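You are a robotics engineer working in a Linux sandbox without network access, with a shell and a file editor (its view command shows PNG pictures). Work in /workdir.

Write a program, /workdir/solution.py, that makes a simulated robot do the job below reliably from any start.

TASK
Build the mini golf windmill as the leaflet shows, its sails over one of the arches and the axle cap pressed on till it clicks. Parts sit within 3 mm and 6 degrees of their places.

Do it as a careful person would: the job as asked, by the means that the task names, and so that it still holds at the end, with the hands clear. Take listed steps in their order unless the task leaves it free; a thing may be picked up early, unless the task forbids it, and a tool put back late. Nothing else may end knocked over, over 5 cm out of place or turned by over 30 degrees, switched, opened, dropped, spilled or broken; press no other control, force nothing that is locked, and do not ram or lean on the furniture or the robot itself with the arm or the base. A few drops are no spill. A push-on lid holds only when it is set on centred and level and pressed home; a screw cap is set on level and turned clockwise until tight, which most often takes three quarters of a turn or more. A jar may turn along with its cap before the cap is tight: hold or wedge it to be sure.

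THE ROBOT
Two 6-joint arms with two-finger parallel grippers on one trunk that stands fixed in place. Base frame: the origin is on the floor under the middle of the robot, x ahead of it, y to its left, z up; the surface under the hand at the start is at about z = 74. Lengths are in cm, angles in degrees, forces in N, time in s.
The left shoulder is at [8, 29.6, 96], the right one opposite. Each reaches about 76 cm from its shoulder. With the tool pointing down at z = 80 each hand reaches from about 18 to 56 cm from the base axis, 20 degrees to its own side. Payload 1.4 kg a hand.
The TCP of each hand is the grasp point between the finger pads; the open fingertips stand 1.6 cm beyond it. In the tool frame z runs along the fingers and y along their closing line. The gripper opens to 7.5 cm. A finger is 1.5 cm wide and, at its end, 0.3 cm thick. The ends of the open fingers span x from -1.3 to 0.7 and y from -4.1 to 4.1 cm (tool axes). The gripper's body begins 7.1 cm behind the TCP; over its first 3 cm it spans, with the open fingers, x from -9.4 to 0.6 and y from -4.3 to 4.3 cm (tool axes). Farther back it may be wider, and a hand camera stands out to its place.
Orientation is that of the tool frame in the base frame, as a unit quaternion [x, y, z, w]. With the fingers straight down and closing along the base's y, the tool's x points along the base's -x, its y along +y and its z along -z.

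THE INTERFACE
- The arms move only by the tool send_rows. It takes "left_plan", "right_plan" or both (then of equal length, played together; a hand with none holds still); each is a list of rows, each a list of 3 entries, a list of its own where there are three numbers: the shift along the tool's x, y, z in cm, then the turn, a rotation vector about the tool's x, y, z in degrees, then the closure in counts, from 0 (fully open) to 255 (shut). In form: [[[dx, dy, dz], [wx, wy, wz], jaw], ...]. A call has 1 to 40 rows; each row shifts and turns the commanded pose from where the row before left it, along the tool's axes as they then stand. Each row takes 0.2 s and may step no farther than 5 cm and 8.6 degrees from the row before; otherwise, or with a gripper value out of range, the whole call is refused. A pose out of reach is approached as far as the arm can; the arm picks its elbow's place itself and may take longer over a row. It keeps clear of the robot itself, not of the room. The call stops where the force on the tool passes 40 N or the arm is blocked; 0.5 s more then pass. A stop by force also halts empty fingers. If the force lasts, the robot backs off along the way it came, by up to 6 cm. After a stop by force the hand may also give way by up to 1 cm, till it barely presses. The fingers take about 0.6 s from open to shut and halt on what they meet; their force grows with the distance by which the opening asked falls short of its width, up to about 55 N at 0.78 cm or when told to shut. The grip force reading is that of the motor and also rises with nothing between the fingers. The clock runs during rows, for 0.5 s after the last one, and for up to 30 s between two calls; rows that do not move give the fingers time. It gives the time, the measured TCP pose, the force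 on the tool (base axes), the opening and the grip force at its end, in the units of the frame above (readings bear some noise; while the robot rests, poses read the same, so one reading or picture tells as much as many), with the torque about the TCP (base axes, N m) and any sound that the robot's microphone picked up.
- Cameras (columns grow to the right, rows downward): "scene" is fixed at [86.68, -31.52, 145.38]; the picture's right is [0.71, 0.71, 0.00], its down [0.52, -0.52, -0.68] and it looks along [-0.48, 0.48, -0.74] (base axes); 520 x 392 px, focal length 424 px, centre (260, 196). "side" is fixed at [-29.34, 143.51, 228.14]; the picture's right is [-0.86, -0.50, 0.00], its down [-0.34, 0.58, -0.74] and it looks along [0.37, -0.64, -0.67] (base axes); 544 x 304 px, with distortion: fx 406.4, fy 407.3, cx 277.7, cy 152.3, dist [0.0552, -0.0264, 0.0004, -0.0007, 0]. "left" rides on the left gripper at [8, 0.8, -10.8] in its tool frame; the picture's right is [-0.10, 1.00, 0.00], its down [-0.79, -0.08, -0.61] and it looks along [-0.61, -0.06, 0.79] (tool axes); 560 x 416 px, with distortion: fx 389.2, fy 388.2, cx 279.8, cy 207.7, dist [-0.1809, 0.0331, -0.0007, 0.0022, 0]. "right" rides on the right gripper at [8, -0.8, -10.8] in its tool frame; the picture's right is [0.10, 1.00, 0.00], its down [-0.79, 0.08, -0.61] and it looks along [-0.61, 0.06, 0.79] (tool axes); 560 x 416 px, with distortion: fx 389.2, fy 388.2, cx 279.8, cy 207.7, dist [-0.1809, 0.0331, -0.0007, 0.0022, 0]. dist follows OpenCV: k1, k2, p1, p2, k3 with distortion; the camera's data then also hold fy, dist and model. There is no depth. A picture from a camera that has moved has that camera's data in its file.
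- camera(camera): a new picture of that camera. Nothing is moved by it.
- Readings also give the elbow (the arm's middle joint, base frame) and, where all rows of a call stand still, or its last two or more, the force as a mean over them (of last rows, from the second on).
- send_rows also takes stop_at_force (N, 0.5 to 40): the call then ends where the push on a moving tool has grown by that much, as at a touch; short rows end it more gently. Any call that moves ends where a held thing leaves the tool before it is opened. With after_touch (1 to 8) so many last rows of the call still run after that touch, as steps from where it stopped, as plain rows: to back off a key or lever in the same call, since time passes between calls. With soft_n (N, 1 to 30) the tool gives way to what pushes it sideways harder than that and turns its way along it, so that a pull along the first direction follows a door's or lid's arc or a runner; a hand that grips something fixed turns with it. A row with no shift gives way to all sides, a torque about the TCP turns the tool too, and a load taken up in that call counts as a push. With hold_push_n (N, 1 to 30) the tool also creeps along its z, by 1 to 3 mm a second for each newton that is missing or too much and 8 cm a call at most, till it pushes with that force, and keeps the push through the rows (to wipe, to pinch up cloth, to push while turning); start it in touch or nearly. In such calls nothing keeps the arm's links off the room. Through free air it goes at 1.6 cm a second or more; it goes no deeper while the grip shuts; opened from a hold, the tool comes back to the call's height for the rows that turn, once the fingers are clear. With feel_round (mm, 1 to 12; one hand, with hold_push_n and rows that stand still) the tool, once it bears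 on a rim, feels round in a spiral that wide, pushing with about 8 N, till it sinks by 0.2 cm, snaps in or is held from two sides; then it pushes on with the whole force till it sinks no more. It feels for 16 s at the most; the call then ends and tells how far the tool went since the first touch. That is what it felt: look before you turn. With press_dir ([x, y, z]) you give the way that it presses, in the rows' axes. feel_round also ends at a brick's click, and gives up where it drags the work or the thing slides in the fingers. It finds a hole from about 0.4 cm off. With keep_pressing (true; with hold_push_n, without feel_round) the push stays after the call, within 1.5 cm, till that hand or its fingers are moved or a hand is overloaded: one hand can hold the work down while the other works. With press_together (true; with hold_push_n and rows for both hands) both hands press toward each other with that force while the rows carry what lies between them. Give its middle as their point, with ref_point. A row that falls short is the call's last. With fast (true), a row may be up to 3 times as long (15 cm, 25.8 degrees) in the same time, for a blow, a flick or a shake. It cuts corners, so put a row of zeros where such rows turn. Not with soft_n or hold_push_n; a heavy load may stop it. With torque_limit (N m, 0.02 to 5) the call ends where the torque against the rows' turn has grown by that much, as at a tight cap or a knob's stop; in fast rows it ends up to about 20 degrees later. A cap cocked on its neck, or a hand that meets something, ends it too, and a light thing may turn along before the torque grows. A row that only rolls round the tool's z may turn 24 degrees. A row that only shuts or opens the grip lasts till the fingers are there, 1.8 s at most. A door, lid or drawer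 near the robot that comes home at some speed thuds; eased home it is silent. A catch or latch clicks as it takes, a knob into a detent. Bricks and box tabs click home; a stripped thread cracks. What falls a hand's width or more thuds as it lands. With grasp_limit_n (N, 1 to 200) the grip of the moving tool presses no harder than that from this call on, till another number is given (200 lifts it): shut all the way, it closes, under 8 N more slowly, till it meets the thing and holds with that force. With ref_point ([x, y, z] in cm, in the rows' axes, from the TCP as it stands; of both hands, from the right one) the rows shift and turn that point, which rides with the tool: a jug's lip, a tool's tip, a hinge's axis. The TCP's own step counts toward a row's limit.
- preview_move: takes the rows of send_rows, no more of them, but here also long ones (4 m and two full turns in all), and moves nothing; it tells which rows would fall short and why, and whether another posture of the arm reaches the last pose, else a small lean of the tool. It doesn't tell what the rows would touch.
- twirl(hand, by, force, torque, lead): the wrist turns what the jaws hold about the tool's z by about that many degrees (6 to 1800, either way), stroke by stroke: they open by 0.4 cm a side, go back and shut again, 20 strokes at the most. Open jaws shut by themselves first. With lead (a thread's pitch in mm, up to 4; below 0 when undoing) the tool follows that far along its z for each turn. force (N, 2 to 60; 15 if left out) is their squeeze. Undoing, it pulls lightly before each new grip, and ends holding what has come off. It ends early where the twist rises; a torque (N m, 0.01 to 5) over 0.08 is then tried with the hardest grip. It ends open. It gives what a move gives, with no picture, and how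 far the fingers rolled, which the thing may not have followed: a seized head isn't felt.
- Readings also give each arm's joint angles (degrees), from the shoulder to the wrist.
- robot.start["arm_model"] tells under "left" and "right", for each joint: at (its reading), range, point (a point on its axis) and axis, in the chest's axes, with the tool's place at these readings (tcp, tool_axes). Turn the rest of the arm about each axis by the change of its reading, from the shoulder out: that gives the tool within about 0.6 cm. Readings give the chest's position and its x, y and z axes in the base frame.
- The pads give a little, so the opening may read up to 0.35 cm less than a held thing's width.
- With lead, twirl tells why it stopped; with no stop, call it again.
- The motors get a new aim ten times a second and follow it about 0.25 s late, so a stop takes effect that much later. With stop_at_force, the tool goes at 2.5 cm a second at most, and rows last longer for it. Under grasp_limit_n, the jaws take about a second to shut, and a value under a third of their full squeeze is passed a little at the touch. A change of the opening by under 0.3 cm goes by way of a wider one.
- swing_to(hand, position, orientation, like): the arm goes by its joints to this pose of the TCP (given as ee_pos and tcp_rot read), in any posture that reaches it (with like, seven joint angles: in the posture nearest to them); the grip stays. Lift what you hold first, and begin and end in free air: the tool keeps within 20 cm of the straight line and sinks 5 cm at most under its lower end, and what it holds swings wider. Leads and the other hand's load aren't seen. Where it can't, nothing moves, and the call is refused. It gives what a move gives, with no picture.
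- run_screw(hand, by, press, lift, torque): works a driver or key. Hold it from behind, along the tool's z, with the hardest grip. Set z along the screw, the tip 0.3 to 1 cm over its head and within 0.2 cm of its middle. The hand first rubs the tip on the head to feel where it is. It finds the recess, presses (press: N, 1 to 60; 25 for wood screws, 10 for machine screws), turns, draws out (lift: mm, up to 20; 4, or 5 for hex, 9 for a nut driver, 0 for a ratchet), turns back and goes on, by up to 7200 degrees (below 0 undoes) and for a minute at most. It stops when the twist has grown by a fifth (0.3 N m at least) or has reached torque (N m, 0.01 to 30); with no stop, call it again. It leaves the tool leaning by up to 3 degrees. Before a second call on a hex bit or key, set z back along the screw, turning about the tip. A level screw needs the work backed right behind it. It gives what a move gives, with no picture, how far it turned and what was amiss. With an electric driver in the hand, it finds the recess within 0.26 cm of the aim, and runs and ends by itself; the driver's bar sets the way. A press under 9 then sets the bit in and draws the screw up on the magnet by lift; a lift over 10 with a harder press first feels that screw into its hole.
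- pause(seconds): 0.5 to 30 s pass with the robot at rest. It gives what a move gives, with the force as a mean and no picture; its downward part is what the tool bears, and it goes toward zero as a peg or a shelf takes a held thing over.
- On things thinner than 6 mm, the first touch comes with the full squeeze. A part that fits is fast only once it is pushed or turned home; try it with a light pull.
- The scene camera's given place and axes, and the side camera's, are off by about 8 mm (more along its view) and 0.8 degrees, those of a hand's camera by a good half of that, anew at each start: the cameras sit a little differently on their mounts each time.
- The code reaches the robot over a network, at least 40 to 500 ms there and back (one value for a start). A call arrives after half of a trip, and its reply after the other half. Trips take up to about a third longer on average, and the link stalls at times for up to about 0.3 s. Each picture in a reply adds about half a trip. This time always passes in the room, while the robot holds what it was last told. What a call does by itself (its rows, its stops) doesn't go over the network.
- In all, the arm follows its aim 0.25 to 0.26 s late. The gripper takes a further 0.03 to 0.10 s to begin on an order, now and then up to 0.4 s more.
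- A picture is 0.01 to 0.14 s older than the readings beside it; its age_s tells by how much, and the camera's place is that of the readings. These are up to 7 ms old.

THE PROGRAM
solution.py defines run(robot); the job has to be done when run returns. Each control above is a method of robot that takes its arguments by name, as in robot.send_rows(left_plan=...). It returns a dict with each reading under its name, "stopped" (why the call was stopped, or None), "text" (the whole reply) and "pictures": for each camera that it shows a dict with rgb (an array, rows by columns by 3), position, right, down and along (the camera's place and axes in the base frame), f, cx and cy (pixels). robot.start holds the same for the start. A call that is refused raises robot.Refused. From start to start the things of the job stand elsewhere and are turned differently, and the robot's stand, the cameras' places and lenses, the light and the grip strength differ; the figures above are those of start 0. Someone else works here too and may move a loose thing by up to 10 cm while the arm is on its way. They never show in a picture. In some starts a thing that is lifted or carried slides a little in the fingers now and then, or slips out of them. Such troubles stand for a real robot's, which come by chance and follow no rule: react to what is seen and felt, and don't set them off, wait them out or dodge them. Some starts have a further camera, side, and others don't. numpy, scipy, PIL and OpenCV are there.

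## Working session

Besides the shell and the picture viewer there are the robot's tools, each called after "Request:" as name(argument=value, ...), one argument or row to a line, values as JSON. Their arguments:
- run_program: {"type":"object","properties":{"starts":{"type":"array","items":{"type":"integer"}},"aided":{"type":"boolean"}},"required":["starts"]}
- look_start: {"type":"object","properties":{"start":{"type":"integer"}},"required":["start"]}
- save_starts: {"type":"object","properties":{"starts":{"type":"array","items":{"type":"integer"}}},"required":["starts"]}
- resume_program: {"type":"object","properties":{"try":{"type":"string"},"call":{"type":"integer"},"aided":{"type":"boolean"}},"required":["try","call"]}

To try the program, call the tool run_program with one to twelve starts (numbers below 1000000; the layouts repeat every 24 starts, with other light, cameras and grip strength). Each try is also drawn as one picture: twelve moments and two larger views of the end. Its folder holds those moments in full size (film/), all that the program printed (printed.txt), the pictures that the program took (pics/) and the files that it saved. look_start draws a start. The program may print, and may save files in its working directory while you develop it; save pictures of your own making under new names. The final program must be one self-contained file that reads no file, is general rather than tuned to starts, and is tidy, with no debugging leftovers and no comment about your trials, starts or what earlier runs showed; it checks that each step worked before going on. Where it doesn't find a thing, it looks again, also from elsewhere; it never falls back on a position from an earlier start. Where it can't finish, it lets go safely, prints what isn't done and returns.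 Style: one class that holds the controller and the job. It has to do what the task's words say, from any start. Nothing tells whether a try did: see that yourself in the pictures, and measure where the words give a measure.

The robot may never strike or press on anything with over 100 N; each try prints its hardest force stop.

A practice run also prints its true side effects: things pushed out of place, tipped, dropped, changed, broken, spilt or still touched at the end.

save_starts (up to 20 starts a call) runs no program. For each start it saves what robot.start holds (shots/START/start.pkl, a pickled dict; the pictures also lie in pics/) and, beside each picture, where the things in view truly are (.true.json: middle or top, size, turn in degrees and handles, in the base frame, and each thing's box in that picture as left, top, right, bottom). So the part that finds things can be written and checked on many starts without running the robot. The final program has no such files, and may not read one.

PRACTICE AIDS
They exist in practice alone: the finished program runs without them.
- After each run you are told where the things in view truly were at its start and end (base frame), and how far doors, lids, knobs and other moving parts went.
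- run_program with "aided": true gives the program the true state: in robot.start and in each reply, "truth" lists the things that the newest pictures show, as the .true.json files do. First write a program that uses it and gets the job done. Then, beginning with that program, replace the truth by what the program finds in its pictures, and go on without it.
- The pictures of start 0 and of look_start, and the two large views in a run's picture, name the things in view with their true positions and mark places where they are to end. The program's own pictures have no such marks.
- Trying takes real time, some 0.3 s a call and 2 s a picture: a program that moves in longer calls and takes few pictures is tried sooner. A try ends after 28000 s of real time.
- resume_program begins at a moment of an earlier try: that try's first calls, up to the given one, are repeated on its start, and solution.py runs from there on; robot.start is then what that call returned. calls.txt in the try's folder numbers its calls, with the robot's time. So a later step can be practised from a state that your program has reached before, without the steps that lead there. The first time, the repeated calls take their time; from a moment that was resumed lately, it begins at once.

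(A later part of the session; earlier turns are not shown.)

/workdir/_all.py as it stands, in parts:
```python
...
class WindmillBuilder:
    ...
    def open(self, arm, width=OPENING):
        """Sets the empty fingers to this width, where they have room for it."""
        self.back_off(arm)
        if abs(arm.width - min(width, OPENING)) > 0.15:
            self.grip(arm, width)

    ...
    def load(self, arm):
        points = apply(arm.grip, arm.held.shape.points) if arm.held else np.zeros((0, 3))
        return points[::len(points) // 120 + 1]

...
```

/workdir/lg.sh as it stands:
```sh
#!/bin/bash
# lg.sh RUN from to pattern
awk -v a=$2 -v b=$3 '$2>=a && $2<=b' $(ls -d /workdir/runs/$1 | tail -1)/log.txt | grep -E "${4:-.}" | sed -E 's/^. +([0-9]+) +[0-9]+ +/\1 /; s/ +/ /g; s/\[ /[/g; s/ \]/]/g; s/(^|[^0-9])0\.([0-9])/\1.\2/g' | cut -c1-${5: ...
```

Request:
run_program(
  starts=[108,107,124,110,122,119],
)

```text
start 108: the program ran to its end; ended at 886 s after 750 calls; force stops 0; side effects: none; picture: runs/032_start108/film.png
truly, at the start (base frame, cm): plain mill wall middle [42.0, 32.0, 80.0], turned 0.0 degrees; arched mill wall middle [23.5, 29.0, 78.7], turned -90.0 degrees; plain mill wall middle [42.0, 26.0, 80.0], turned 0.0 degrees; arched mill wall middle [29.5, 29.0, 78.7], turned -90.0 degrees; mill deck middle [43.0, -10.5, 76.0], turned -90.0 degrees; tower tube middle [23.3, 17.8, 79.1], turned 51.0 degrees; mill head middle [24.2, 10.5, 78.9], turned -90.0 degrees; cork spacer middle [17.2, 17.1, 74.8], turned 174.0 degrees; sail cross middle [27.5, -10.0, 75.5], turned -90.0 degrees; yellow axle cap middle [20.2, 5.0, 75.2], turned 109.0 degrees; windmill base middle [40.5, 9.0, 75.5], turned -90.0 degrees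; windmill work board middle [34.0, 9.0, 75.5], turned -90.0 degrees; green long-sleeved shirt middle [33.1, 50.1, 76.6], its own corners (two of the hem, then the upper outer ends) [[28.5, 49.5, 74.3], [28.0, 53.9, 74.1], [35.6, 56.2, 75.6], [41.0, 46.5, 74.4]], the middle of its top edge [36.4, 59.9, 74.2], 17% lying open; red t-shirt middle [30.2, -33.0, 76.2], its own corners (two of the hem, then the upper outer ends) [[25.1, -35.3, 74.3], [30.6, -32.4, 74.2], [33.4, -39.2, 74.1], [25.8, -21.5, 74.1]], the middle of its top edge [34.7, -29.5, 74.2], 22% lying open; windmill leaflet middle [63.9, 10.4, 87.3], turned -97.0 degrees; folded t-shirt middle [56.1, -30.0, 77.1], turned -89.0 degrees
truly, at the end (base frame, cm): plain mill wall middle [40.6, 12.8, 80.2], turned 0.0 degrees; arched mill wall middle [37.3, 9.0, 80.1], turned -90.0 degrees; plain mill wall middle [40.6, 5.2, 80.2], turned 0.0 degrees; arched mill wall middle [43.7, 9.0, 80.1], turned -90.0 degrees; mill deck middle [40.6, 9.1, 85.3], turned -90.0 degrees; tower tube middle [40.7, 9.1, 89.0], turned -6.0 degrees; mill head middle [38.4, 9.2, 95.3], turned -92.0 degrees; cork spacer middle [17.2, 17.1, 74.8], turned 174.0 degrees; sail cross middle [27.5, -10.0, 75.5], turned -90.0 degrees; yellow axle cap middle [20.2, 5.0, 75.2], turned 109.0 degrees; red t-shirt middle [30.2, -33.0, 76.2], its own corners (two of the hem, then the upper outer ends) [[25.1, -35.3, 74.3], [30.6, -32.4, 74.2], [33.4, -39.2, 74.1], [25.8, -21.5, 74.1]], the middle of its top edge [34.7, -29.5, 74.2], 22% lying open; green long-sleeved shirt middle [33.1, 50.1, 76.6], its own corners (two of the hem, then the upper outer ends) [[28.5, 49.5, 74.3], [28.0, 53.9, 74.1], [35.6, 56.2, 75.6], [41.0, 46.5, 74.4]],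 the middle of its top edge [36.4, 59.9, 74.2], 17% lying open; folded t-shirt middle [56.1, -30.0, 77.1], turned -89.0 degrees; windmill work board middle [34.0, 9.0, 75.5], turned -90.0 degrees; folded t-shirt middle [56.0, -30.8, 75.0], turned -91.0 degrees; windmill base middle [40.5, 9.0, 75.5], turned -90.0 degrees
Setback: the left arm fell short
Setback: the left arm fell short
Setback: the left arm fell short
Setback: the left arm fell short
FOUND first plain wall [ 8.22 17.    3.04] [0.18 0.   0.98] False
Setback: the spacer isn't seen where it was
FOUND spacer [-16.84   8.08   0.94] [-0.02  0.    1.  ] True
Setback: no hand can take the spacer to its place
FOUND spacer [-16.82   8.13   0.86] [-0.02 -0.    1.  ] True
Setback: no hand can take the spacer to its place
FOUND spacer [-16.82   8.12   0.82] [-0.02 -0.01  1.  ] True
Setback: no hand can take the spacer to its place
FOUND spacer [-16.81   8.12   0.86] [-0.02 -0.01  1.  ] True
Setback: no hand can take the spacer to its place
FOUND spacer [-16.81   8.13   0.87] [-0.03  0.01  1.  ] True
Setback: no hand can take the spacer to its place
FOUND spacer [-16.83   8.13   0.82] [-0.02  0.01  1.  ] True
Setback: no hand can take the spacer to its place
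FOUND spacer [-16.82   8.12   0.84] [-0.02 -0.01  1.  ] True
Setback: no hand can take the spacer to its place
Not done: spacer, sails, cap.
t 886.4 cpu 61

start 107: the program ran to its end; ended at 1021 s after 891 calls; force stops 0; side effects: none; picture: runs/032_start107/film.png
truly, at the start (base frame, cm): plain mill wall middle [47.0, 12.0, 80.0], turned 0.0 degrees; arched mill wall middle [28.5, 9.0, 78.7], turned -90.0 degrees; plain mill wall middle [47.0, 6.0, 80.0], turned 0.0 degrees; arched mill wall middle [34.5, 9.0, 78.7], turned -90.0 degrees; mill deck middle [48.0, -30.5, 76.0], turned -90.0 degrees; tower tube middle [52.1, 23.8, 76.2], turned 172.0 degrees; mill head middle [29.2, -9.5, 78.9], turned -90.0 degrees; cork spacer middle [27.9, 19.6, 74.8], turned 14.0 degrees; sail cross middle [32.5, -30.0, 75.5], turned -90.0 degrees; yellow axle cap middle [27.8, -1.8, 75.2], turned 121.0 degrees; green long-sleeved shirt middle [38.1, 30.1, 76.6], its own corners (two of the hem, then the upper outer ends) [[33.5, 29.5, 74.3], [33.0, 33.9, 74.1], [40.6, 36.2, 75.6], [46.0, 26.5, 74.4]], the middle of its top edge [41.4, 39.9, 74.2], 17% lying open; windmill work board middle [39.0, -11.0, 75.5], turned -90.0 degrees; windmill base middle [45.5, -11.0, 75.5], turned -90.0 degrees; windmill leaflet middle [67.3, -14.8, 87.3], turned -96.0 degrees; red t-shirt middle [35.2, -53.0, 76.2], its own corners (two of the hem, then the upper outer ends) [[30.1, -55.4, 74.3], [35.6, -52.4, 74.2], [38.4, -59.2, 74.1], [30.8, -41.5, 74.1]], the middle of its top edge [39.7, -49.5, 74.2], 22% lying open
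truly, at the end (base frame, cm): plain mill wall middle [45.6, -7.2, 80.2], turned 0.0 degrees; arched mill wall middle [42.3, -11.0, 80.1], turned -90.0 degrees; plain mill wall middle [45.6, -14.8, 80.2], turned 0.0 degrees; arched mill wall middle [48.7, -11.0, 80.1], turned -90.0 degrees; mill deck middle [45.6, -11.0, 85.3], turned -90.0 degrees; tower tube middle [45.7, -11.1, 89.0], turned -60.0 degrees; mill head middle [43.4, -11.1, 95.3], turned -89.0 degrees; cork spacer middle [42.4, -11.1, 95.4], turned -89.0 degrees; sail cross middle [40.7, -11.1, 95.4], turned -89.0 degrees; yellow axle cap middle [39.0, -11.1, 95.5], turned 91.0 degrees; green long-sleeved shirt middle [38.1, 30.1, 76.6], its own corners (two of the hem, then the upper outer ends) [[33.5, 29.5, 74.3], [33.0, 33.9, 74.1], [40.6, 36.2, 75.6], [46.0, 26.5, 74.4]], the middle of its top edge [41.4, 39.9, 74.2], 17% lying open; red t-shirt middle [35.2, -53.0, 76.2], its own corners (two of the hem, then the upper outer ends) [[30.1, -55.4, 74.3], [35.6, -52.4, 74.2], [38.4, -59.2, 74.1], [30.8, -41.5, 74.1]], the middle of its top edge [39.7, -49.5, 74.2], 22% lying open; windmill base middle [45.5, -11.0, 75.5], turned -90.0 degrees; folded t-shirt middle [61.1, -50.0, 77.1], turned -89.0 degrees; folded t-shirt middle [61.0, -50.9, 75.0], turned -91.0 degrees; windmill work board middle [39.0, -11.0, 75.5], turned -90.0 degrees
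Setback: the deck isn't seen where it was
FOUND deck [  9.68 -16.6    0.69] [0. 0. 1.] False
Setback: the spacer isn't seen where it was
FOUND spacer [-11.14  30.59   0.81] [0.01 0.   1.  ] False
SOUND heard: snap
The windmill is built.
t 1020.7 cpu 81

start 124: the program ran to its end; ended at 1140 s after 961 calls; force stops 0; side effects: none; picture: runs/032_start124/film.png
truly, at the start (base frame, cm): plain mill wall middle [57.0, 27.0, 80.0], turned 0.0 degrees; arched mill wall middle [38.5, 24.0, 78.7], turned -90.0 degrees; plain mill wall middle [57.0, 21.0, 80.0], turned 0.0 degrees; arched mill wall middle [44.5, 24.0, 78.7], turned -90.0 degrees; mill deck middle [58.0, -15.5, 76.0], turned -90.0 degrees; tower tube middle [40.5, 13.5, 79.1], turned -90.0 degrees; mill head middle [39.2, 5.5, 78.9], turned -90.0 degrees; cork spacer middle [33.6, -2.1, 75.3], turned -39.0 degrees; sail cross middle [42.5, -15.0, 75.5], turned -90.0 degrees; yellow axle cap middle [34.4, 19.2, 75.2], turned -161.0 degrees; windmill work board middle [49.0, 4.0, 75.5], turned -90.0 degrees; windmill base middle [55.5, 4.0, 75.5], turned -90.0 degrees; green long-sleeved shirt middle [48.1, 45.1, 76.6], its own corners (two of the hem, then the upper outer ends) [[43.5, 44.5, 74.3], [43.0, 48.9, 74.1], [50.6, 51.2, 75.6], [56.0, 41.5, 74.4]], the middle of its top edge [51.4, 54.9, 74.2], 17% lying open; red t-shirt middle [45.2, -38.0, 76.2], its own corners (two of the hem, then the upper outer ends) [[40.1, -40.3, 74.3], [45.6, -37.4, 74.2], [48.4, -44.2, 74.1], [40.8, -26.5, 74.1]], the middle of its top edge [49.7, -34.5, 74.2], 22% lying open
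truly, at the end (base frame, cm): plain mill wall middle [55.6, 7.9, 80.2], turned 0.0 degrees; arched mill wall middle [52.3, 4.1, 80.1], turned -90.0 degrees; plain mill wall middle [55.6, 0.2, 80.2], turned 0.0 degrees; arched mill wall middle [58.7, 4.1, 80.1], turned -90.0 degrees; mill deck middle [55.6, 4.1, 85.3], turned -90.0 degrees; tower tube middle [55.7, 4.1, 89.0], turned -37.0 degrees; mill head middle [53.4, 4.2, 95.3], turned -90.0 degrees; cork spacer middle [52.4, 4.2, 95.4], turned -90.0 degrees; sail cross middle [50.7, 4.2, 95.4], turned 90.0 degrees; yellow axle cap middle [48.9, 4.2, 95.5], turned 90.0 degrees; red t-shirt middle [45.2, -38.0, 76.2], its own corners (two of the hem, then the upper outer ends) [[40.1, -40.3, 74.3], [45.6, -37.4, 74.2], [48.4, -44.2, 74.1], [40.8, -26.5, 74.1]], the middle of its top edge [49.7, -34.5, 74.2], 22% lying open; green long-sleeved shirt middle [48.1, 45.1, 76.6], its own corners (two of the hem, then the upper outer ends) [[43.5, 44.5, 74.3], [43.0, 48.9, 74.1], [50.6, 51.2, 75.6], [56.0, 41.5, 74.4]], the middle of its top edge [51.4, 54.9, 74.2], 17% lying open; windmill work board middle [49.0, 4.0, 75.5], turned -90.0 degrees; folded t-shirt middle [71.1, -35.0, 77.1], turned -89.0 degrees; folded t-shirt middle [71.0, -35.8, 75.0], turned -91.0 degrees
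RETRY second plain wall 1.1 [1.05 0.12 0.22]
RETRY first arched wall 7.5 [7.88 0.23 0.31]
FOUND first arched wall [ 9.67 -0.07  2.48] [ 0.01 -0.    1.  ] False
FOUND sails [ 2.5   0.08 21.44] [0.99 0.16 0.  ] True
SOUND heard: snap
The windmill is built.
t 1140.1 cpu 66

start 110: the program ran to its end; ended at 957 s after 847 calls; force stops 0; side effects: none; picture: runs/032_start110/film.png
truly, at the start (base frame, cm): plain mill wall middle [47.0, 17.0, 80.0], turned 0.0 degrees; arched mill wall middle [28.5, 14.0, 78.7], turned -90.0 degrees; plain mill wall middle [47.0, 11.0, 80.0], turned 0.0 degrees; arched mill wall middle [34.5, 14.0, 78.7], turned -90.0 degrees; mill deck middle [48.0, -25.5, 76.0], turned -90.0 degrees; tower tube middle [30.5, 3.5, 79.1], turned -90.0 degrees; mill head middle [29.2, -4.5, 78.9], turned -90.0 degrees; cork spacer middle [20.7, -4.1, 74.8], turned 171.0 degrees; sail cross middle [32.5, -25.0, 75.5], turned -90.0 degrees; yellow axle cap middle [21.5, 2.5, 74.6], turned -154.0 degrees; windmill base middle [45.5, -6.0, 75.5], turned -90.0 degrees; windmill work board middle [39.0, -6.0, 75.5], turned -90.0 degrees; red t-shirt middle [35.2, -48.0, 76.2], its own corners (two of the hem, then the upper outer ends) [[30.1, -50.4, 74.3], [35.6, -47.4, 74.2], [38.4, -54.2, 74.1], [30.8, -36.5, 74.1]], the middle of its top edge [39.7, -44.5, 74.2], 22% lying open; green long-sleeved shirt middle [38.1, 35.1, 76.6], its own corners (two of the hem, then the upper outer ends) [[33.5, 34.5, 74.3], [33.0, 38.9, 74.1], [40.6, 41.2, 75.6], [46.0, 31.5, 74.4]], the middle of its top edge [41.4, 44.9, 74.2], 17% lying open; windmill leaflet middle [69.8, -3.9, 87.3], turned -89.0 degrees; folded t-shirt middle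 [61.1, -45.0, 77.1], turned -89.0 degrees
truly, at the end (base frame, cm): plain mill wall middle [45.6, -2.2, 80.2], turned 0.0 degrees; arched mill wall middle [42.3, -6.0, 80.1], turned -90.0 degrees; plain mill wall middle [45.6, -9.8, 80.2], turned 0.0 degrees; arched mill wall middle [48.8, -6.0, 80.1], turned -90.0 degrees; mill deck middle [45.7, -6.0, 85.3], turned -90.0 degrees; tower tube middle [45.7, -6.0, 89.0], turned -152.0 degrees; mill head middle [43.4, -5.9, 95.3], turned -91.0 degrees; cork spacer middle [42.4, -5.9, 95.4], turned -91.0 degrees; sail cross middle [40.7, -5.9, 95.4], turned 89.0 degrees; yellow axle cap middle [39.0, -5.9, 95.5], turned -91.0 degrees; green long-sleeved shirt middle [38.1, 35.1, 76.6], its own corners (two of the hem, then the upper outer ends) [[33.5, 34.5, 74.3], [33.0, 38.9, 74.1], [40.6, 41.2, 75.6], [46.0, 31.5, 74.4]], the middle of its top edge [41.4, 44.9, 74.2], 17% lying open; red t-shirt middle [35.2, -48.0, 76.2], its own corners (two of the hem, then the upper outer ends) [[30.1, -50.4, 74.3], [35.6, -47.4, 74.2], [38.4, -54.2, 74.1], [30.8, -36.5, 74.1]], the middle of its top edge [39.7, -44.5, 74.2], 22% lying open; folded t-shirt middle [61.1, -45.0, 77.1], turned -89.0 degrees; folded t-shirt middle [61.0, -45.9, 75.0], turned -91.0 degrees; windmill base middle [45.5, -6.0, 75.5], turned -90.0 degrees; windmill work board middle [39.0, -6.0, 75.5], turned -90.0 degrees
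SOUND heard: snap
The windmill is built.
t 956.9 cpu 56

start 122: the program ran to its end; ended at 889 s after 881 calls; force stops 0; side effects: none; picture: runs/032_start122/film.png
truly, at the start (base frame, cm): plain mill wall middle [47.0, 12.0, 80.0], turned 0.0 degrees; arched mill wall middle [28.5, 9.0, 78.7], turned -90.0 degrees; plain mill wall middle [47.0, 6.0, 80.0], turned 0.0 degrees; arched mill wall middle [34.5, 9.0, 78.7], turned -90.0 degrees; mill deck middle [48.0, -30.5, 76.0], turned -90.0 degrees; tower tube middle [21.2, 9.6, 78.8], turned -126.0 degrees; mill head middle [29.2, -9.5, 78.9], turned -90.0 degrees; cork spacer middle [20.6, -2.8, 74.8], turned -177.0 degrees; sail cross middle [32.5, -30.0, 75.5], turned -90.0 degrees; yellow axle cap middle [20.8, -7.2, 74.6], turned -171.0 degrees; green long-sleeved shirt middle [38.1, 30.1, 76.6], its own corners (two of the hem, then the upper outer ends) [[33.5, 29.5, 74.3], [33.0, 33.9, 74.1], [40.6, 36.2, 75.6], [46.0, 26.5, 74.4]], the middle of its top edge [41.4, 39.9, 74.2], 17% lying open; windmill base middle [45.5, -11.0, 75.5], turned -90.0 degrees; windmill work board middle [39.0, -11.0, 75.5], turned -90.0 degrees; red t-shirt middle [35.2, -53.0, 76.2], its own corners (two of the hem, then the upper outer ends) [[30.1, -55.4, 74.3], [35.6, -52.4, 74.2], [38.4, -59.2, 74.1], [30.8, -41.5, 74.1]], the middle of its top edge [39.7, -49.5, 74.2], 22% lying open; windmill leaflet middle [65.6, -6.8, 87.3], turned -89.0 degrees; folded t-shirt middle [61.1, -50.0, 77.1], turned -89.0 degrees
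truly, at the end (base frame, cm): plain mill wall middle [45.6, -7.2, 80.2], turned 0.0 degrees; arched mill wall middle [42.3, -11.0, 80.1], turned -90.0 degrees; plain mill wall middle [45.6, -14.8, 80.2], turned 0.0 degrees; arched mill wall middle [48.7, -11.0, 80.1], turned -90.0 degrees; mill deck middle [45.7, -11.0, 85.3], turned -90.0 degrees; tower tube middle [45.7, -11.0, 89.0], turned 173.0 degrees; mill head middle [43.4, -11.0, 95.3], turned -89.0 degrees; cork spacer middle [42.4, -11.0, 95.4], turned 91.0 degrees; sail cross middle [40.7, -11.0, 95.4], turned 92.0 degrees; yellow axle cap middle [39.0, -11.0, 95.5], turned -89.0 degrees; green long-sleeved shirt middle [38.1, 30.1, 76.6], its own corners (two of the hem, then the upper outer ends) [[33.5, 29.5, 74.3], [33.0, 33.9, 74.1], [40.6, 36.2, 75.6], [46.0, 26.5, 74.4]], the middle of its top edge [41.4, 39.9, 74.2], 17% lying open; red t-shirt middle [35.2, -53.0, 76.2], its own corners (two of the hem, then the upper outer ends) [[30.1, -55.4, 74.3], [35.6, -52.4, 74.2], [38.4, -59.2, 74.1], [30.8, -41.5, 74.1]], the middle of its top edge [39.7, -49.5, 74.2], 22% lying open; windmill base middle [45.5, -11.0, 75.5], turned -90.0 degrees; folded t-shirt middle [61.1, -50.0, 77.1], turned -89.0 degrees; folded t-shirt middle [61.0, -50.9, 75.0], turned -91.0 degrees; windmill work board middle [39.0, -11.0, 75.5], turned -90.0 degrees
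RETRY spacer 4.6 [4.5  0.1  0.97]
RETRY spacer 4.6 [4.56 0.14 1.36]
SOUND heard: snap
The windmill is built.
t 888.8 cpu 55

start 119: the program ran to its end; ended at 1328 s after 994 calls; force stops 0; side effects: none; picture: runs/032_start119/film.png
truly, at the start (base frame, cm): plain mill wall middle [52.0, 32.0, 80.0], turned 0.0 degrees; arched mill wall middle [33.5, 29.0, 78.7], turned -90.0 degrees; plain mill wall middle [52.0, 26.0, 80.0], turned 0.0 degrees; arched mill wall middle [39.5, 29.0, 78.7], turned -90.0 degrees; mill deck middle [53.0, -10.5, 76.0], turned -90.0 degrees; tower tube middle [26.6, 20.1, 78.8], turned 129.0 degrees; mill head middle [34.2, 10.5, 78.9], turned -90.0 degrees; cork spacer middle [26.7, 0.4, 74.8], turned 134.0 degrees; sail cross middle [37.5, -10.0, 75.5], turned -90.0 degrees; yellow axle cap middle [26.3, 27.8, 74.6], turned -1.0 degrees; windmill work board middle [44.0, 9.0, 75.5], turned -90.0 degrees; windmill base middle [50.5, 9.0, 75.5], turned -90.0 degrees; green long-sleeved shirt middle [43.1, 50.1, 76.6], its own corners (two of the hem, then the upper outer ends) [[38.5, 49.5, 74.3], [38.0, 53.9, 74.1], [45.6, 56.2, 75.6], [51.0, 46.5, 74.4]], the middle of its top edge [46.4, 59.9, 74.2], 17% lying open; red t-shirt middle [40.2, -33.0, 76.2], its own corners (two of the hem, then the upper outer ends) [[35.1, -35.4, 74.3], [40.6, -32.4, 74.2], [43.4, -39.2, 74.1], [35.8, -21.5, 74.1]], the middle of its top edge [44.7, -29.5, 74.2], 22% lying open
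truly, at the end (base frame, cm): plain mill wall middle [50.5, 13.0, 80.2], turned 0.0 degrees; arched mill wall middle [47.3, 9.1, 80.1], turned -90.0 degrees; plain mill wall middle [50.5, 5.3, 80.2], turned 0.0 degrees; arched mill wall middle [53.7, 9.1, 80.1], turned -90.0 degrees; mill deck middle [50.6, 9.1, 85.3], turned -90.0 degrees; tower tube middle [50.6, 9.1, 89.0], turned 85.0 degrees; mill head middle [48.3, 9.1, 95.3], turned -92.0 degrees; cork spacer middle [47.3, 9.2, 95.4], turned 88.0 degrees; sail cross middle [45.6, 9.2, 95.4], turned 88.0 degrees; yellow axle cap middle [43.9, 9.3, 95.5], turned 88.0 degrees; red t-shirt middle [40.2, -33.0, 76.2], its own corners (two of the hem, then the upper outer ends) [[35.1, -35.4, 74.3], [40.6, -32.4, 74.2], [43.4, -39.2, 74.1], [35.8, -21.5, 74.1]], the middle of its top edge [44.7, -29.5, 74.2], 22% lying open; green long-sleeved shirt middle [43.1, 50.1, 76.6], its own corners (two of the hem, then the upper outer ends) [[38.5, 49.5, 74.3], [38.0, 53.9, 74.1], [45.6, 56.2, 75.6], [51.0, 46.5, 74.4]], the middle of its top edge [46.4, 59.9, 74.2], 17% lying open; windmill work board middle [44.0, 9.0, 75.5], turned -90.0 degrees; folded t-shirt middle [66.1, -30.0, 77.1], turned -89.0 degrees; windmill base middle [50.5, 9.2, 75.5], turned -90.0 degrees; folded t-shirt middle [66.0, -30.9, 75.0], turned -91.0 degrees
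FOUND first arched wall [9.61 0.12 2.45] [ 0.01 -0.    1.  ] False
Setback: the fingers met something on their way to the cap
FOUND cap [-17.73  18.83  -0.  ] [ 0.01 -0.    1.  ] True
Setback: the fingers met something on their way to the cap
FOUND cap [-17.73  18.81  -0.  ] [0.01 0.   1.  ] True
SOUND heard: snap
Setback: the cap doesn't sit as it should
FOUND cap [ 0.58  0.24 21.58] [ 1.   -0.01 -0.05] True
Not done: spacer.
t 1328.2 cpu 65
```

```bash
cd /workdir && grep -n "TROUBLE\|STATE" runs/032_start108/log.txt | cut -c1-110 | head -40; echo; ./lg.sh 032_start108 40 110 'plan|travel|TROUBLE|PREV|grip|confirm|MEET| end '
```

```text
102:1   70    22 TROUBLE the left arm fell short
103:1   70    22 STATE trouble 70 call 70 t 104.1
107:1   74    22 TROUBLE the left arm fell short
108:1   74    22 STATE trouble 74 call 74 t 108.8
128:1   93    24 TROUBLE the left arm fell short
129:1   93    24 STATE trouble 93 call 93 t 136.6
133:1   97    24 TROUBLE the left arm fell short
134:1   97    24 STATE trouble 97 call 97 t 141.1
206:1  144    26 STATE first plain wall again call 144 t 208.3
261:1  176    27 STATE first plain wall done call 176 t 233.8
306:1  202    28 STATE second plain wall call 202 t 271.9
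365:1  236    29 STATE second plain wall done call 236 t 299.3
410:1  262    32 STATE first arched wall call 262 t 341.5
532:1  329    34 STATE first arched wall done call 329 t 396.3
575:1  354    37 STATE second arched wall call 354 t 438.3
692:1  419    39 STATE second arched wall done call 419 t 490.1
734:1  444    41 STATE deck call 444 t 528.5
791:1  477    42 STATE deck done call 477 t 554.3
836:1  503    45 STATE tube call 503 t 593.4
903:1  541    46 STATE tube done call 541 t 624.1
951:1  569    47 STATE head call 569 t 666.2
1016:1  606    48 STATE head done call 606 t 696.3
1049:1  627    50 TROUBLE the spacer isn't seen where it was
1050:1  627    50 STATE trouble 627 call 627 t 723.7
1073:1  646    51 TROUBLE no hand can take the spacer to its place
1074:1  646    51 STATE trouble 646 call 646 t 738.6
1111:1  671    54 TROUBLE no hand can take the spacer to its place
1112:1  671    54 STATE trouble 671 call 671 t 773.5
1129:1  684    55 TROUBLE no hand can take the spacer to its place
1130:1  684    55 STATE trouble 684 call 684 t 787.6
1147:1  697    56 TROUBLE no hand can take the spacer to its place
1148:1  697    56 STATE trouble 697 call 697 t 802.0
1185:1  722    59 TROUBLE no hand can take the spacer to its place
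1186:1  722    59 STATE trouble 722 call 722 t 839.0
1203:1  735    60 TROUBLE no hand can take the spacer to its place
1204:1  735    60 STATE trouble 735 call 735 t 863.2
1221:1  748    61 TROUBLE no hand can take the spacer to its place
1222:1  748    61 STATE trouble 748 call 748 t 880.2

42 travel right 1.8 1 6 [-3.99 8.74 120.81 40.95 -35.85 60.95] [2.4 -28.31 18.48]
46 travel right 1.8 1 15 [-10. -5. 100. 62. 0. 0.] [1.28 -44.1 28.52]
48 plan first plain wall left .07 = .01 + .06 best .01 .06 [0. 0. 6.2] [-.34 0. -.94]
48 plan first plain wall right inf = inf + 5.41 best inf .12 [0. 0. 6.2] [0. 0. 1.]
50 travel left 1.8 1 8 [-6.8 15.2 110.71 35.28 -2.34 -6.57] [7.65 17. 14.04]
53 confirm first plain wall .88/90 [7.92 17.08 2.28] 
62 confirm first plain wall .94/118 [8.38 17.03 2.32] 
66 gripped .55 29.8 [-.14 -.02 -.02 -.19 -.6 .02]
67 end first plain wall [.02]
68 travel left 1.8 1 9 [-37.05 30.96 91.94 42.25 -11. -35.43] [6.09 -3.78 12.31]
70 TROUBLE the left arm fell short
71 end first plain wall [.02]
72 travel left 1.8 1 4 [-37.05 30.96 91.94 42.25 -11. -35.43] [6.09 -3.78 12.31]
74 TROUBLE the left arm fell short
76 travel right 1.8 1 18 [53.87 -7.67 127.04 31.59 9.94 -32.5] [-5.46 -16.98 19.2]
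80 PREVIEW right hand would fall short: row 18, 19 (row 18: the arm would meet the other arm; short by .7 cm and 3.0 degrees; another posture of the arm reaches the last pose)
81 travel right 1.8 2 25 [76.27 8.73 107.77 40.3 24.19 96.1] [-15.32 .1 20.16]
85 travel right 1.8 1 3 [73.94 10.09 111.47 33.89 24.25 90.35] [-13.67 -.32 17.97]
88 end first plain wall [.02]
89 travel right 1.8 3 24 [-10. -5. 100. 62. 0. 0.] [1.51 -44. 28.53]
91 travel left 1.8 1 3 [-37.61 32.55 89.33 44.64 -11.97 -36.51] [6.16 -4.08 12.3]
93 TROUBLE the left arm fell short
94 end first plain wall [.02]
95 travel left 1.8 1 3 [-37.61 32.55 89.33 44.64 -11.97 -36.51] [6.16 -4.08 12.3]
97 TROUBLE the left arm fell short
99 travel left 1.8 1 9 [-7.79 16.74 109.61 35.76 -4.01 -7.76] [7.96 16.75 13.61]
110 travel left 1.8 1 14 [-15.12 -10.29 124.23 47.35 -3.09 -82.32] [-.61 10.13 20.46]
```

```bash
cd /workdir && cat src/e_arm.py
```

```text
# ---------------------------------------------------------------- the arms

JOINTS = [0, 1, 3, 4, 5, 6]  # the readings' entries that move
JOINT_AXES = np.array([Z, Y, Y, Y, X, Z])
STIFFNESS = np.array([320.0, 320, 320, 40, 40, 40])  # N m per radian
OPENING = 7.5
PAD = np.array([-0.1, 0, 0.75])  # the middle of the fingertips, in the tool frame

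# A finger's cross-sections: tool z, back and front x, and thickness.
FINGER = np.array([[-8, -9.4, 0.9, 2.4], [-6, -9.4, 0.9, 2.4], [-5.3, -6.4, 0.9, 2.3],
                   [-3.4, -4.75, 0.9, 1.45], [-1.5, -2.95, 0.9, 0.62], [0, -1.65, 0.88, 0.42],
                   [1.12, -0.71, 0.86, 0.3], [1.56, 0.45, 0.6, 0.25]])
# The fingers' outlines as the hand's camera sees them, with y counted from the pad.
FINGER_TIP = [[-0.71, -0.03, 1.12], [0.55, 0.03, 1.54], [0.86, 0.16, 1.15], [0.89, 0.62, -1.56]]
FINGER_LINES = (np.array([[-5.24, 0.23, -4.04]] + FINGER_TIP + [[0.91, 2.31, -5.66]]),
                np.array([[-4.71, 0.19, -3.36]] + FINGER_TIP + [[0.82, 2.23, -5.22]]))
PALM = ((-9.4, 0.9), (-4.5, 4.5), (-10.1, -6.2))


def finger_shape(side, width):
    return make_shape([wire((line + Y * width / 2) * [1, s, 1], np.array([-0.3, s * (0.5 + width / 2), -3]),
                            "finger", unit(X - Z)) for line, s in zip(FINGER_LINES, (-side, side))], 0.15)


def finger_points(levels, width):
    """Points round both fingers' cross-sections at these levels: (finger, level, point, 3)."""
    back, front, thick = (np.interp(levels, FINGER[:, 0], column) for column in FINGER.T[1:])
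    one = np.array([[x, width / 2 + y, levels] for x in (back, (back + front) / 2, front)
                    for y in (0 * thick, thick)]).transpose(2, 0, 1)
    return np.array([one, one * [1, -1, 1]])


def make_arm(start, name):
    """An arm's chain from the robot's own model, with its errors still unknown."""
    model = start["arm_model"][name]
    at, limits, points, axes = (np.array(model[key], float)[JOINTS]
                                for key in ("at", "range", "point", "axis"))
    sign = np.sign(axes[0, 2])
    scale, zero = DEGREE * np.array([sign, 1, 1, 1, sign, sign]), np.array([0, 0, 0, 0, 90, 0])
    arm = Record(name=name, side=-sign, limits=np.sort((limits.T - zero) * scale, 0),
                 links=np.zeros((7, 3)), motors=(at - zero) * scale,
                 home=np.radians([-10 * sign, -5, 100, 62, 0, 0]))
    points[0, 2] = points[1, 2]
    points[4:] = points[4] + axes[4] * ((points[5] - points[4]) @ axes[4])
    steps = np.diff(np.vstack([np.zeros(3), points, model["tcp"]]), axis=0)
    turns = np.concatenate([[EYE], frames(arm, arm.motors)[:6, :3, :3]])
    arm.links = np.einsum("ni,nij->nj", steps, turns)
    arm.chest = pose(start["chest position"], axes_of(*start["chest axes"]))
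    tool = pose(start[name + "_ee_pos"], arm.chest[:3, :3] @ axes_of(*model["tool_axes"]))
    arm.told_mount = inv(tool) @ camera_pose(start["pictures"][name])
    # What is estimated: four kinds of joint error, the chest's pose in the world, the camera's mount.
    arm.errors, arm.base, arm.mount = np.zeros(24), arm.chest, arm.told_mount
    arm.cov = block_diag(np.diag(ERROR_SPREAD ** 2), spread([1.8, 1.8, 0.5], [0.7, 0.9, 1]),
                         spread([0.3, 0.3, 0.6], 0.35, arm.mount))
    arm.command, arm.in_step, arm.jaw, arm.width = arm.motors, False, 0, OPENING
    arm.held, arm.grip, arm.way_out, arm.calibrations = None, None, None, 0
    return arm


def frames(arm, q):
    """The poses of the six links and the tool in the chest's frame: (..., 7, 4, 4)."""
    steps = pose(arm.links, rot(np.concatenate([JOINT_AXES * q[..., None], 0 * q[..., None, :3]], -2)))
    return np.stack(list(itertools.accumulate(np.moveaxis(steps, -3, 0), np.matmul)), -3)


def tool_at(arm, q):
    return arm.base @ frames(arm, q)[..., 6, :, :]


def solve(arm, T):
    """Joint angles that put the tool at T in the chest's frame; not a number where none do."""
    x, z = T[..., :3, 0], T[..., :3, 2]
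    wrist = T[..., :3, 3] - T[..., :3, :3] @ arm.links[6] - arm.links[0]
    swing = np.arctan2(wrist[..., 1], wrist[..., 0])
    c, s = np.cos(swing), np.sin(swing)

    def in_plane(v):
        return v[..., 2] + 1j * (v[..., 0] * c + v[..., 1] * s)

    _, shoulder, upper, fore, hand = (link[2] + 1j * link[0] for link in arm.links[:5])
    down = np.exp(1j * np.angle(in_plane(z)))
    reach = in_plane(wrist) - shoulder - hand * down
    cosine = (abs(reach) ** 2 - abs(upper) ** 2 - abs(fore) ** 2) / (2 * abs(upper) * abs(fore))
    elbow = np.arccos(np.where(abs(cosine) < 1, cosine, np.nan)) - np.angle(fore / upper)
    lift = np.angle(reach) - np.angle(upper + fore * np.exp(1j * elbow))
    pitch = np.angle(down * np.exp(-1j * (lift + elbow)))
    sway = np.arctan2(z[..., 0] * s - z[..., 1] * c, abs(in_plane(z)))
    roll = np.arctan2((x[..., 1] * c - x[..., 0] * s) / np.cos(sway), (in_plane(x) / down).imag)
    return np.stack([swing, lift, elbow, pitch, sway, roll], -1)


def joints_for(arm, T):
    return solve(arm, inv(arm.base) @ T)


def joint_effects(links, point):
    """The nudge of a pose at this point for a turn of each joint: (..., 6, 6)."""
    axes = np.einsum("...nij,nj->...ni", links[..., :6, :3, :3], JOINT_AXES)
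    levers = point[..., None, :] - links[..., :6, :3, 3]
    return np.concatenate([np.cross(axes, levers), axes], -1).swapaxes(-1, -2)


def jacobian(arm, point):
    """The joints' effects, in the world, on this point of the tool as it now stands."""
    return joint_effects(arm.base @ frames(arm, arm.q), apply(arm.tool, point))


# A joint's true angle differs from its motor's by an offset, a sag per N m of weight, a play that
# follows the weight's sign, and a rest that holds only near the present posture.
ERROR_SPREAD = np.radians([[0.6, 0.7, 0.8, 2.2, 1.8, 2.6], [0.06, 0.06, 0.06, 0.3, 0.3, 0.3],
                           [0.1, 0.1, 0.1, 0.25, 0.25, 0.25], [0.1] * 6]).ravel()
ZEROED = np.radians([0, 10, 90, 80, 0, 0])  # here the offsets turn the tool but do not shift it
LINK_WEIGHTS = np.array([0, 13.7, 9.8, 4.4, 3.9, 6.9])  # N


def weight_torques(links):
    """The torque of the arm's own weight on each joint, in N m."""
    P, hand = np.moveaxis(links[..., :3, 3], -2, 0), links[..., 5, :3, 2]
    centres = [P[0], (P[1] + P[2]) / 2, (P[2] + P[3]) / 2, 0.3 * P[3] + 0.7 * P[4],
               P[5] + 3.5 * hand, P[5] + 7.6 * hand]
    borne = np.triu(np.tile(LINK_WEIGHTS, (6, 1)))
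    levers = borne @ np.stack(centres, -2) - borne.sum(1)[:, None] * links[..., :6, :3, 3]
    return np.einsum("...nij,nj,...ni->...n", links[..., :6, :3, :3], JOINT_AXES, np.cross(levers, -Z)) / 100


def error_terms(arm, motors):
    """How the true joint angles follow each of the joint errors: (..., 6, 24)."""
    links, metres = frames(arm, motors), np.repeat([[0.01], [1]], 3, axis=0)
    J, at_zero = (metres * joint_effects(chain, chain[..., 6, :3, 3]) for chain in (links, frames(arm, ZEROED)))
    undone = (J.swapaxes(-1, -2) @ inv(J @ J.swapaxes(-1, -2) + 1e-4 * np.eye(6)))[..., :3] @ at_zero[:3]
    torques = weight_torques(links)[..., None] * np.eye(6)
    return np.concatenate([np.eye(6) - undone, torques, np.tanh(torques / 0.1), np.eye(6) + 0 * torques], -1)


def motors_for(arm, q):
    """The motors' angles that give these true ones, and by how much they miss them."""
    motors = q
    for _ in range(6):
        miss = motors + error_terms(arm, motors) @ arm.errors - q
        motors = motors - miss
    return motors, norm(miss, axis=-1)


def set_motors(arm, motors):
    """Takes over a reading of the motors and reckons where the arm truly is."""
    keep = np.exp(-norm(motors - arm.motors) / (25 * DEGREE))
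    fade = np.r_[np.ones(18), np.full(6, keep), np.ones(12)]
    arm.cov = arm.cov * np.outer(fade, fade) + np.diag(1 - fade ** 2) * ERROR_SPREAD[-1] ** 2
    arm.errors = arm.errors * fade[:24]
    arm.motors, arm.q = motors, motors + error_terms(arm, motors) @ arm.errors
    arm.tool = tool_at(arm, arm.q)
    if arm.held:
        arm.held.T = arm.tool @ arm.grip


def camera_terms(arm):
    """How the hand camera's pose follows each of the things that are estimated."""
    lever = np.cross(EYE, (arm.tool @ arm.mount - arm.base)[:3, 3]).T
    return np.hstack([jacobian(arm, arm.mount[:3, 3]) @ error_terms(arm, arm.motors),
                      np.block([[EYE, lever], [0 * EYE, EYE]]), np.kron(np.eye(2), arm.tool[:3, :3])])


def learn(arm, terms, before, moved, after):
    """Kalman step for a camera pose that a fit has moved, its covariance narrowing as given."""
    gain = arm.cov @ terms.T @ inv(before)
    step = gain @ moved
    arm.cov = arm.cov - gain @ (before - after) @ gain.T
    arm.errors = arm.errors + step[:24]
    arm.base, arm.mount = nudge(arm.base, step[24:30]), nudge(arm.mount, step[30:])
    set_motors(arm, arm.motors)


def loosen(arm):
    """Allows that the arm is farther from its reckoned pose than usual."""
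    arm.cov[18:24, 18:24] += np.eye(6) * (0.4 * DEGREE) ** 2


def limbs(arm, q):
    """The arm and the hand's camera as capsules in the world: ends, radius, number of samples."""
    links = arm.base @ frames(arm, q)
    camera = apply(arm.told_mount, -1.2 * Z)

    def at(link, point=np.zeros(3)):
        return links[..., link, :3, :3] @ point + links[..., link, :3, 3]

    return [(at(1), at(2), 4.5, 3), (at(2), at(2, arm.links[3] * X), 4.5, 2),
            (at(2, arm.links[3] * X), at(3), 3.5, 8), (at(3, -Y), at(3, Y), 3.8, 2),
            (at(4), at(4, -5 * X), 3.6, 3), (at(4), at(5, 5.5 * Z), 3.3, 3),
            (at(5, 3 * Z), at(6, camera), 0.7, 7), (at(6, camera), at(6, camera + 0.1 * X), 1.8, 1)]


def hand_hulls(width):
    levels = finger_points(FINGER[:, 0], width)
    return np.array([hull(finger[i:i + 2].reshape(-1, 3)) for finger in levels
                     for i in range(len(FINGER) - 1)] + [box(*PALM)])


def arm_hulls(arm, q, width, loaded=True):
    hand = list(hand_hulls(width)) + (list(arm.held.shape.hulls @ inv(arm.grip)) if loaded and arm.held else [])
    return list(hand @ inv(tool_at(arm, q))) + [capsule(*limb[:3]) for limb in limbs(arm, q)]


def hand_cloud(width):
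    """Points on the gripper in the tool frame, and the room that each needs."""
    fingers = finger_points(np.r_[1.56, 1.12, np.arange(0.6, -3, -0.6), np.arange(-3, -6.5, -1)], width)
    fingers = fingers.reshape(-1, 3)
    palm = list(itertools.product(np.linspace(*PALM[0], 6), np.linspace(*PALM[1], 6), PALM[2]))
    return np.vstack([fingers, palm]), np.r_[0.1 + 0.05 * (1.56 - fingers[:, 2]), np.full(len(palm), 0.6)]


def clearance(arm, q, width, hulls, load=np.zeros((0, 3))):
    """For each posture: the spare room of the whole arm, and of all but its fingertips and load."""
    hand, needs = hand_cloud(width)
    clouds, needs = [apply(tool_at(arm, q), np.vstack([hand, load]))], [needs, np.zeros(len(load))]
    for a, b, radius, count in limbs(arm, q):
        clouds.append(np.linspace(b, a, count, endpoint=False, axis=1))
        needs.append(np.full(count, radius + 0.4))
    needs = np.concatenate(needs)
    spare = distance(np.concatenate(clouds, 1), hulls) - needs
    return spare.min(1), spare[:, needs > 0.25].min(1)


def hands_apart(grasps, widths, other_grasp, other_width):
    """The spare room between two hands on one part, for each of the first one's grasps."""
    hulls = hand_hulls(other_width + 1.2) @ inv(other_grasp)
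    room = np.zeros(grasps.shape[:-2])
    for width in np.unique(widths):
        some, (hand, needs) = np.broadcast_to(widths == width, room.shape), hand_cloud(width + 1)
        room[some] = (distance(apply(grasps[some], hand), hulls) - 2 * needs).min(1)
    return room


def crowding(room):
    return np.where(room > 0, np.exp(-room.clip(0)), np.inf)


def strain(arm, q):
    """A cost that grows near the joints' limits and the stretched elbow; infinite beyond them."""
    cost, some = np.full(q.shape[:-1], np.inf), (abs(q - q.clip(*arm.limits)) < 5 * DEGREE).all(-1)
    if some.any():
        motors, miss = motors_for(arm, q[some])
        room = np.minimum(motors - arm.limits[0], arm.limits[1] - motors) / DEGREE
        room[:, 2] = np.minimum(room[:, 2] - 15, (np.minimum(motors, q[some])[:, 2] / DEGREE - 20) / 2)
        room[:, 4] -= 12
        stretch = np.sqrt(miss / (0.2 * DEGREE))
        free = (room.min(1) > 3) & (stretch < 1)
        cost[some] = np.where(free, np.exp((3 - room.clip(3)) / 7).sum(1) + stretch, np.inf)
    return cost
```

```bash
cd /workdir && ./lg.sh 032_start108 62 100 'send|SOUND' 200; ./lg.sh 032_start108 100 146 'plan|travel|TROUBLE|PREV|grip|confirm|MEET| end |send left [0-9][0-9]|send left [5-9]' 200;  python3 - <<'E'
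import pickle
rec,_=pickle.load(open('/workdir/runs/032_start108/rec.pkl','rb'))
for n in (68,69,70,72,73):
    k,kw,rep=rec[n];print(n,k,str(kw)[:700]);print('\n'.join(l for l in rep['text'].split('\n') if not l.startswith(('right','chest'))))
E
```

```text
63 send left 1 lag [-.01 .09 .17 -.88 -.38 -.42] F [-1. -.6 1.1] w 2.66 None
64 send left 1 lag [-.01 .09 .16 -1.06 -.37 -.3] F [-3.2 -.3 .3] w 2.66 None
65 send left 1 lag [-.05 -.09 .28 -1.07 -.38 -.34] F [-2.2 .2 .2] w 2.66 None
66 send left 2 lag [.07 -.05 .17 -.69 -.1 -.38] F [.7 -.7 2.5] w .55 None
67 send left 9 lag [.02 -.45 -.13 .71 -.02 -.2] F [-.1 -.1 -1.4] w .55 None
69 send left 9 lag [-.54 .6 -.4 .25 4.21 -3.21] F [-.6 5.1 5.9] w .59 None
73 send left 4 lag [-.25 .47 0. -.47 4.89 -2.06] F [-.8 3.7 6.2] w .55 None
77 send right 18 lag [-.04 .01 -.06 -.75 .41 -.66] F [1.6 1.8 .3] w 7.51 None
82 send right 25 lag [-.08 -.01 .58 .43 .37 .8] F [.9 .2 .4] w 7.51 None
86 send right 3 lag [-.18 .05 .41 -1.43 .19 -1.11] F [-.2 -.7 1.8] w 7.51 None
90 send right 24 lag [-.1 .22 -.15 .63 -.58 -1.17] F [-.8 .6 -.3] w 7.51 None
92 send left 3 lag [-.23 .45 -.01 -.23 4.2 -2.34] F [-.1 5.2 5.2] w .55 None
96 send left 3 lag [-.22 .16 .51 -.75 4.2 -2.06] F [-.7 5.2 4.8] w .55 None
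100 send left 9 lag [.06 -.16 .16 -1.02 .7 .84] F [2.3 -.9 -.3] w .55 None
100 send left 9 lag [.06 -.16 .16 -1.02 .7 .84] F [2.3 -.9 -.3] w .55 None
108 send left 8 lag [.03 -.23 -.41 1.09 .06 .02] F [-.6 -.3 -1.4] w 1.74 None
110 travel left 1.8 1 14 [-15.12 -10.29 124.23 47.35 -3.09 -82.32] [-.61 10.13 20.46]
111 send left 14 lag [-.42 -.31 .3 .44 .21 -1.42] F [2.8 -.2 .2] w 7.44 None
114 travel left 1.8 1 14 [10.11 5.15 113.16 56.68 18.28 4.58] [-1.04 20.99 18.39]
115 send left 14 lag [-.08 .03 -.14 .58 .59 .76] F [-2.7 -.6 -1.3] w 7.44 None
118 travel left 1.8 1 18 [-8.46 1.25 112.06 56.34 -7.18 77.88] [3.38 22.86 21.21]
119 send left 18 lag [-.28 -.22 -.02 -.3 -.76 .51] F [.4 -.6 -1.] w 7.44 None
121 plan first plain wall left .07 = .01 + .06 best .01 .06 [0. 0. 6.2] [.17 0. -.98]
121 plan first plain wall right inf = inf + 5.41 best inf .12 [0. 0. 6.2] [0. 0. 1.]
123 travel left 1.8 2 20 [-7.27 11.99 112.7 36.09 -2.98 -7.65] [6.74 16.95 14.91]
124 send left 20 lag [.12 -.06 .48 -1. .51 -.69] F [-.4 -.2 -.1] w 2.63 None
126 confirm first plain wall .93/85 [8.14 17.03 3.12] 
135 confirm first plain wall .93/123 [8.14 17.02 3.1] 
139 gripped .59 29.1 [.1 .05 .04 -.2 .58 -.36]
140 send left 9 lag [-.1 -.24 -.33 .83 .16 -.21] F [-.1 .2 -2.2] w .59 None
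140 end first plain wall [.05]
141 travel left 1.8 1 9 [-34.8 37.62 80.45 54.08 -5.43 -34.35] [6.32 -3.77 12.49]
142 send left 9 lag [-.03 -.15 .44 .12 -.5 -.59] F [.1 .5 .7] w .59 None
143 travel right 1.8 1 18 [25.84 15.71 124.63 13.07 -32.65 -45.27] [2.93 -17.03 10.5]
68 preview_move {'left_plan': [[[-0.16, -0.92, 0.41], [0.04, 0.09, 0.24], 255], [[-0.16, -1.86, 0.15], [-0.01, 0.39, 0.03], 255], [[-0.07, -2.84, 0.21], [-0.08, 0.5, 0.07], 255], [[0.16, -2.9, 0.16], [-0.12, 0.4, 0.09], 255], [[0.37, -2.94, 0.13], [-0.17, 0.28, 0.12], 255], [[0.6, -2.96, 0.07], [-0.18, 0.18, 0.14], 255], [[0.83, -2.95, 0.03], [-0.19, 0.05, 0.15], 255], [[0.69, -1.96, -0.01], [-0.13, -0.02, 0.11], 255], [[0.38, -0.98, -0.01], [-0.05, -0.04, 0.05], 255]]}
every row is in reach
69 send_rows {'left_plan': [[[-0.16, -0.92, 0.41], [0.04, 0.09, 0.24], 255], [[-0.16, -1.86, 0.15], [-0.01, 0.39, 0.03], 255], [[-0.07, -2.84, 0.21], [-0.08, 0.5, 0.07], 255], [[0.16, -2.9, 0.16], [-0.12, 0.4, 0.09], 255], [[0.37, -2.94, 0.13], [-0.17, 0.28, 0.12], 255], [[0.6, -2.96, 0.07], [-0.18, 0.18, 0.14], 255], [[0.83, -2.95, 0.03], [-0.19, 0.05, 0.15], 255], [[0.69, -1.96, -0.01], [-0.13, -0.02, 0.11], 255], [[0.38, -0.98, -0.01], [-0.05, -0.04, 0.05], 255]]}
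t: 103.2
left_ee_pos: [40.83, 7.34, 86.38]
left_tcp_rot: [0.022, 0.986, 0.026, 0.162]
left_wrist_force: [-0.6, 5.1, 5.9]
left_torque: [0.41, -0.17, -0.08]
left_width: 0.59
left_finger_force: 31.8
left_joint angles: [35.1, 30.6, 0.0, 91.8, 43.7, 102.8, 31.0]
left_elbow: [18.61, 21.1, 118.7]
left joints allow a turn about the tool's z of: [160.0, -80.0]
70 swing_to {'hand': 'left', 'position': [40.82878405577442, 7.338270115017604, 86.38], 'orientation': [0.022004401320440105, 0.9861972591797269, 0.02600520156052016, 0.16203240972324118]}
t: 104.1
left_ee_pos: [40.93, 7.65, 86.48]
left_tcp_rot: [0.022, 0.985, 0.034, 0.165]
left_wrist_force: [1.2, -0.3, 4.3]
left_torque: [0.1, 0.01, 0.03]
left_width: 0.59
left_finger_force: 29.3
left_joint angles: [35.0, 30.4, 0.0, 91.8, 43.9, 103.7, 30.9]
left_elbow: [18.6, 21.21, 118.78]
72 preview_move {'left_plan': [[[0.03, 0.01, -0.05], [-0.25, 0.04, -0.22], 255], [[0.35, -0.66, 0.01], [1.5, 1.03, -0.97], 255], [[0.35, -0.64, 0.01], [1.49, 1.06, -0.97], 255], [[0.18, -0.32, 0.01], [0.73, 0.54, -0.49], 255]]}
every row is in reach
73 send_rows {'left_plan': [[[0.03, 0.01, -0.05], [-0.25, 0.04, -0.22], 255], [[0.35, -0.66, 0.01], [1.5, 1.03, -0.97], 255], [[0.35, -0.64, 0.01], [1.49, 1.06, -0.97], 255], [[0.18, -0.32, 0.01], [0.73, 0.54, -0.49], 255]]}
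t: 107.9
left_ee_pos: [40.74, 7.31, 86.44]
left_tcp_rot: [0.014, 0.986, 0.031, 0.162]
left_wrist_force: [-0.8, 3.7, 6.2]
left_torque: [0.43, -0.18, -0.05]
left_width: 0.55
left_finger_force: 29.4
left_joint angles: [35.3, 30.6, 0.0, 91.5, 44.2, 103.4, 32.1]
left_elbow: [18.62, 21.08, 118.71]
left joints allow a turn about the tool's z of: [160.0, -80.0]
```

```bash
cd /workdir && ./lg.sh 032_start108 66 110 'look|measure|observer' 200; ls runs/032_start108/pics | head -40; cat t8.py
```

```text
79 look right .85 of 682 [-.02 .05 .05 -.06 .86 .32] #79
84 look right .96 of 686 [-.03 -.08 -.11 -.01 -.19 -.02] #84
88 look right .97 of 711 [-.17 -.02 -.03 -.01 -.03 .24] #88
102 look left .85 of 397 [.01 -.06 -.1 .09 .07 -.02] #102
000_left.json
000_left.png
000_right.json
000_right.png
000_scene.json
000_scene.png
000_side.json
000_side.png
001_scene.json
001_scene.png
002_side.json
002_side.png
011_scene.json
011_scene.png
012_side.json
012_side.png
016_left.json
016_left.png
022_left.json
022_left.png
026_left.json
026_left.png
032_left.json
032_left.png
039_right.json
039_right.png
044_right.json
044_right.png
049_right.json
049_right.png
053_right.json
053_right.png
064_left.json
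064_left.png
074_left.json
074_left.png
095_right.json
095_right.png
101_right.json
101_right.png
exec(open('dev.py').read())
R=loadrun(sys.argv[1]);ims=[]
for c in sys.argv[2:]:
    c=c.split(':');calls=[v[0] for v in R[1]];k=int(c[0]);k=calls[k] if k<0 else k
    v,B=getview(R,k)
    if len(c)>1:
        p=[b for b in B if b.name.startswith(c[1])][0];im=zoom(v,B if len(c)<4 else [make_body('x','cap',pose([0,0,-99]))],p.T[:3,3],float(c[2]) if len(c)>2 else 5,420)
    else: im=draw(v,B,1.2)
    cv2.putText(im,'%d %s'%(k,v.name),(3,14),0,.5,(0,255,255),1);ims.append(im)
grid(ims,min(len(ims),2 if max(i.shape[1] for i in ims)>500 else 3),'v/a.png')
```

```bash
cd /workdir && python3 t8.py 032_start108 79 84
```

```text
(no output)
```

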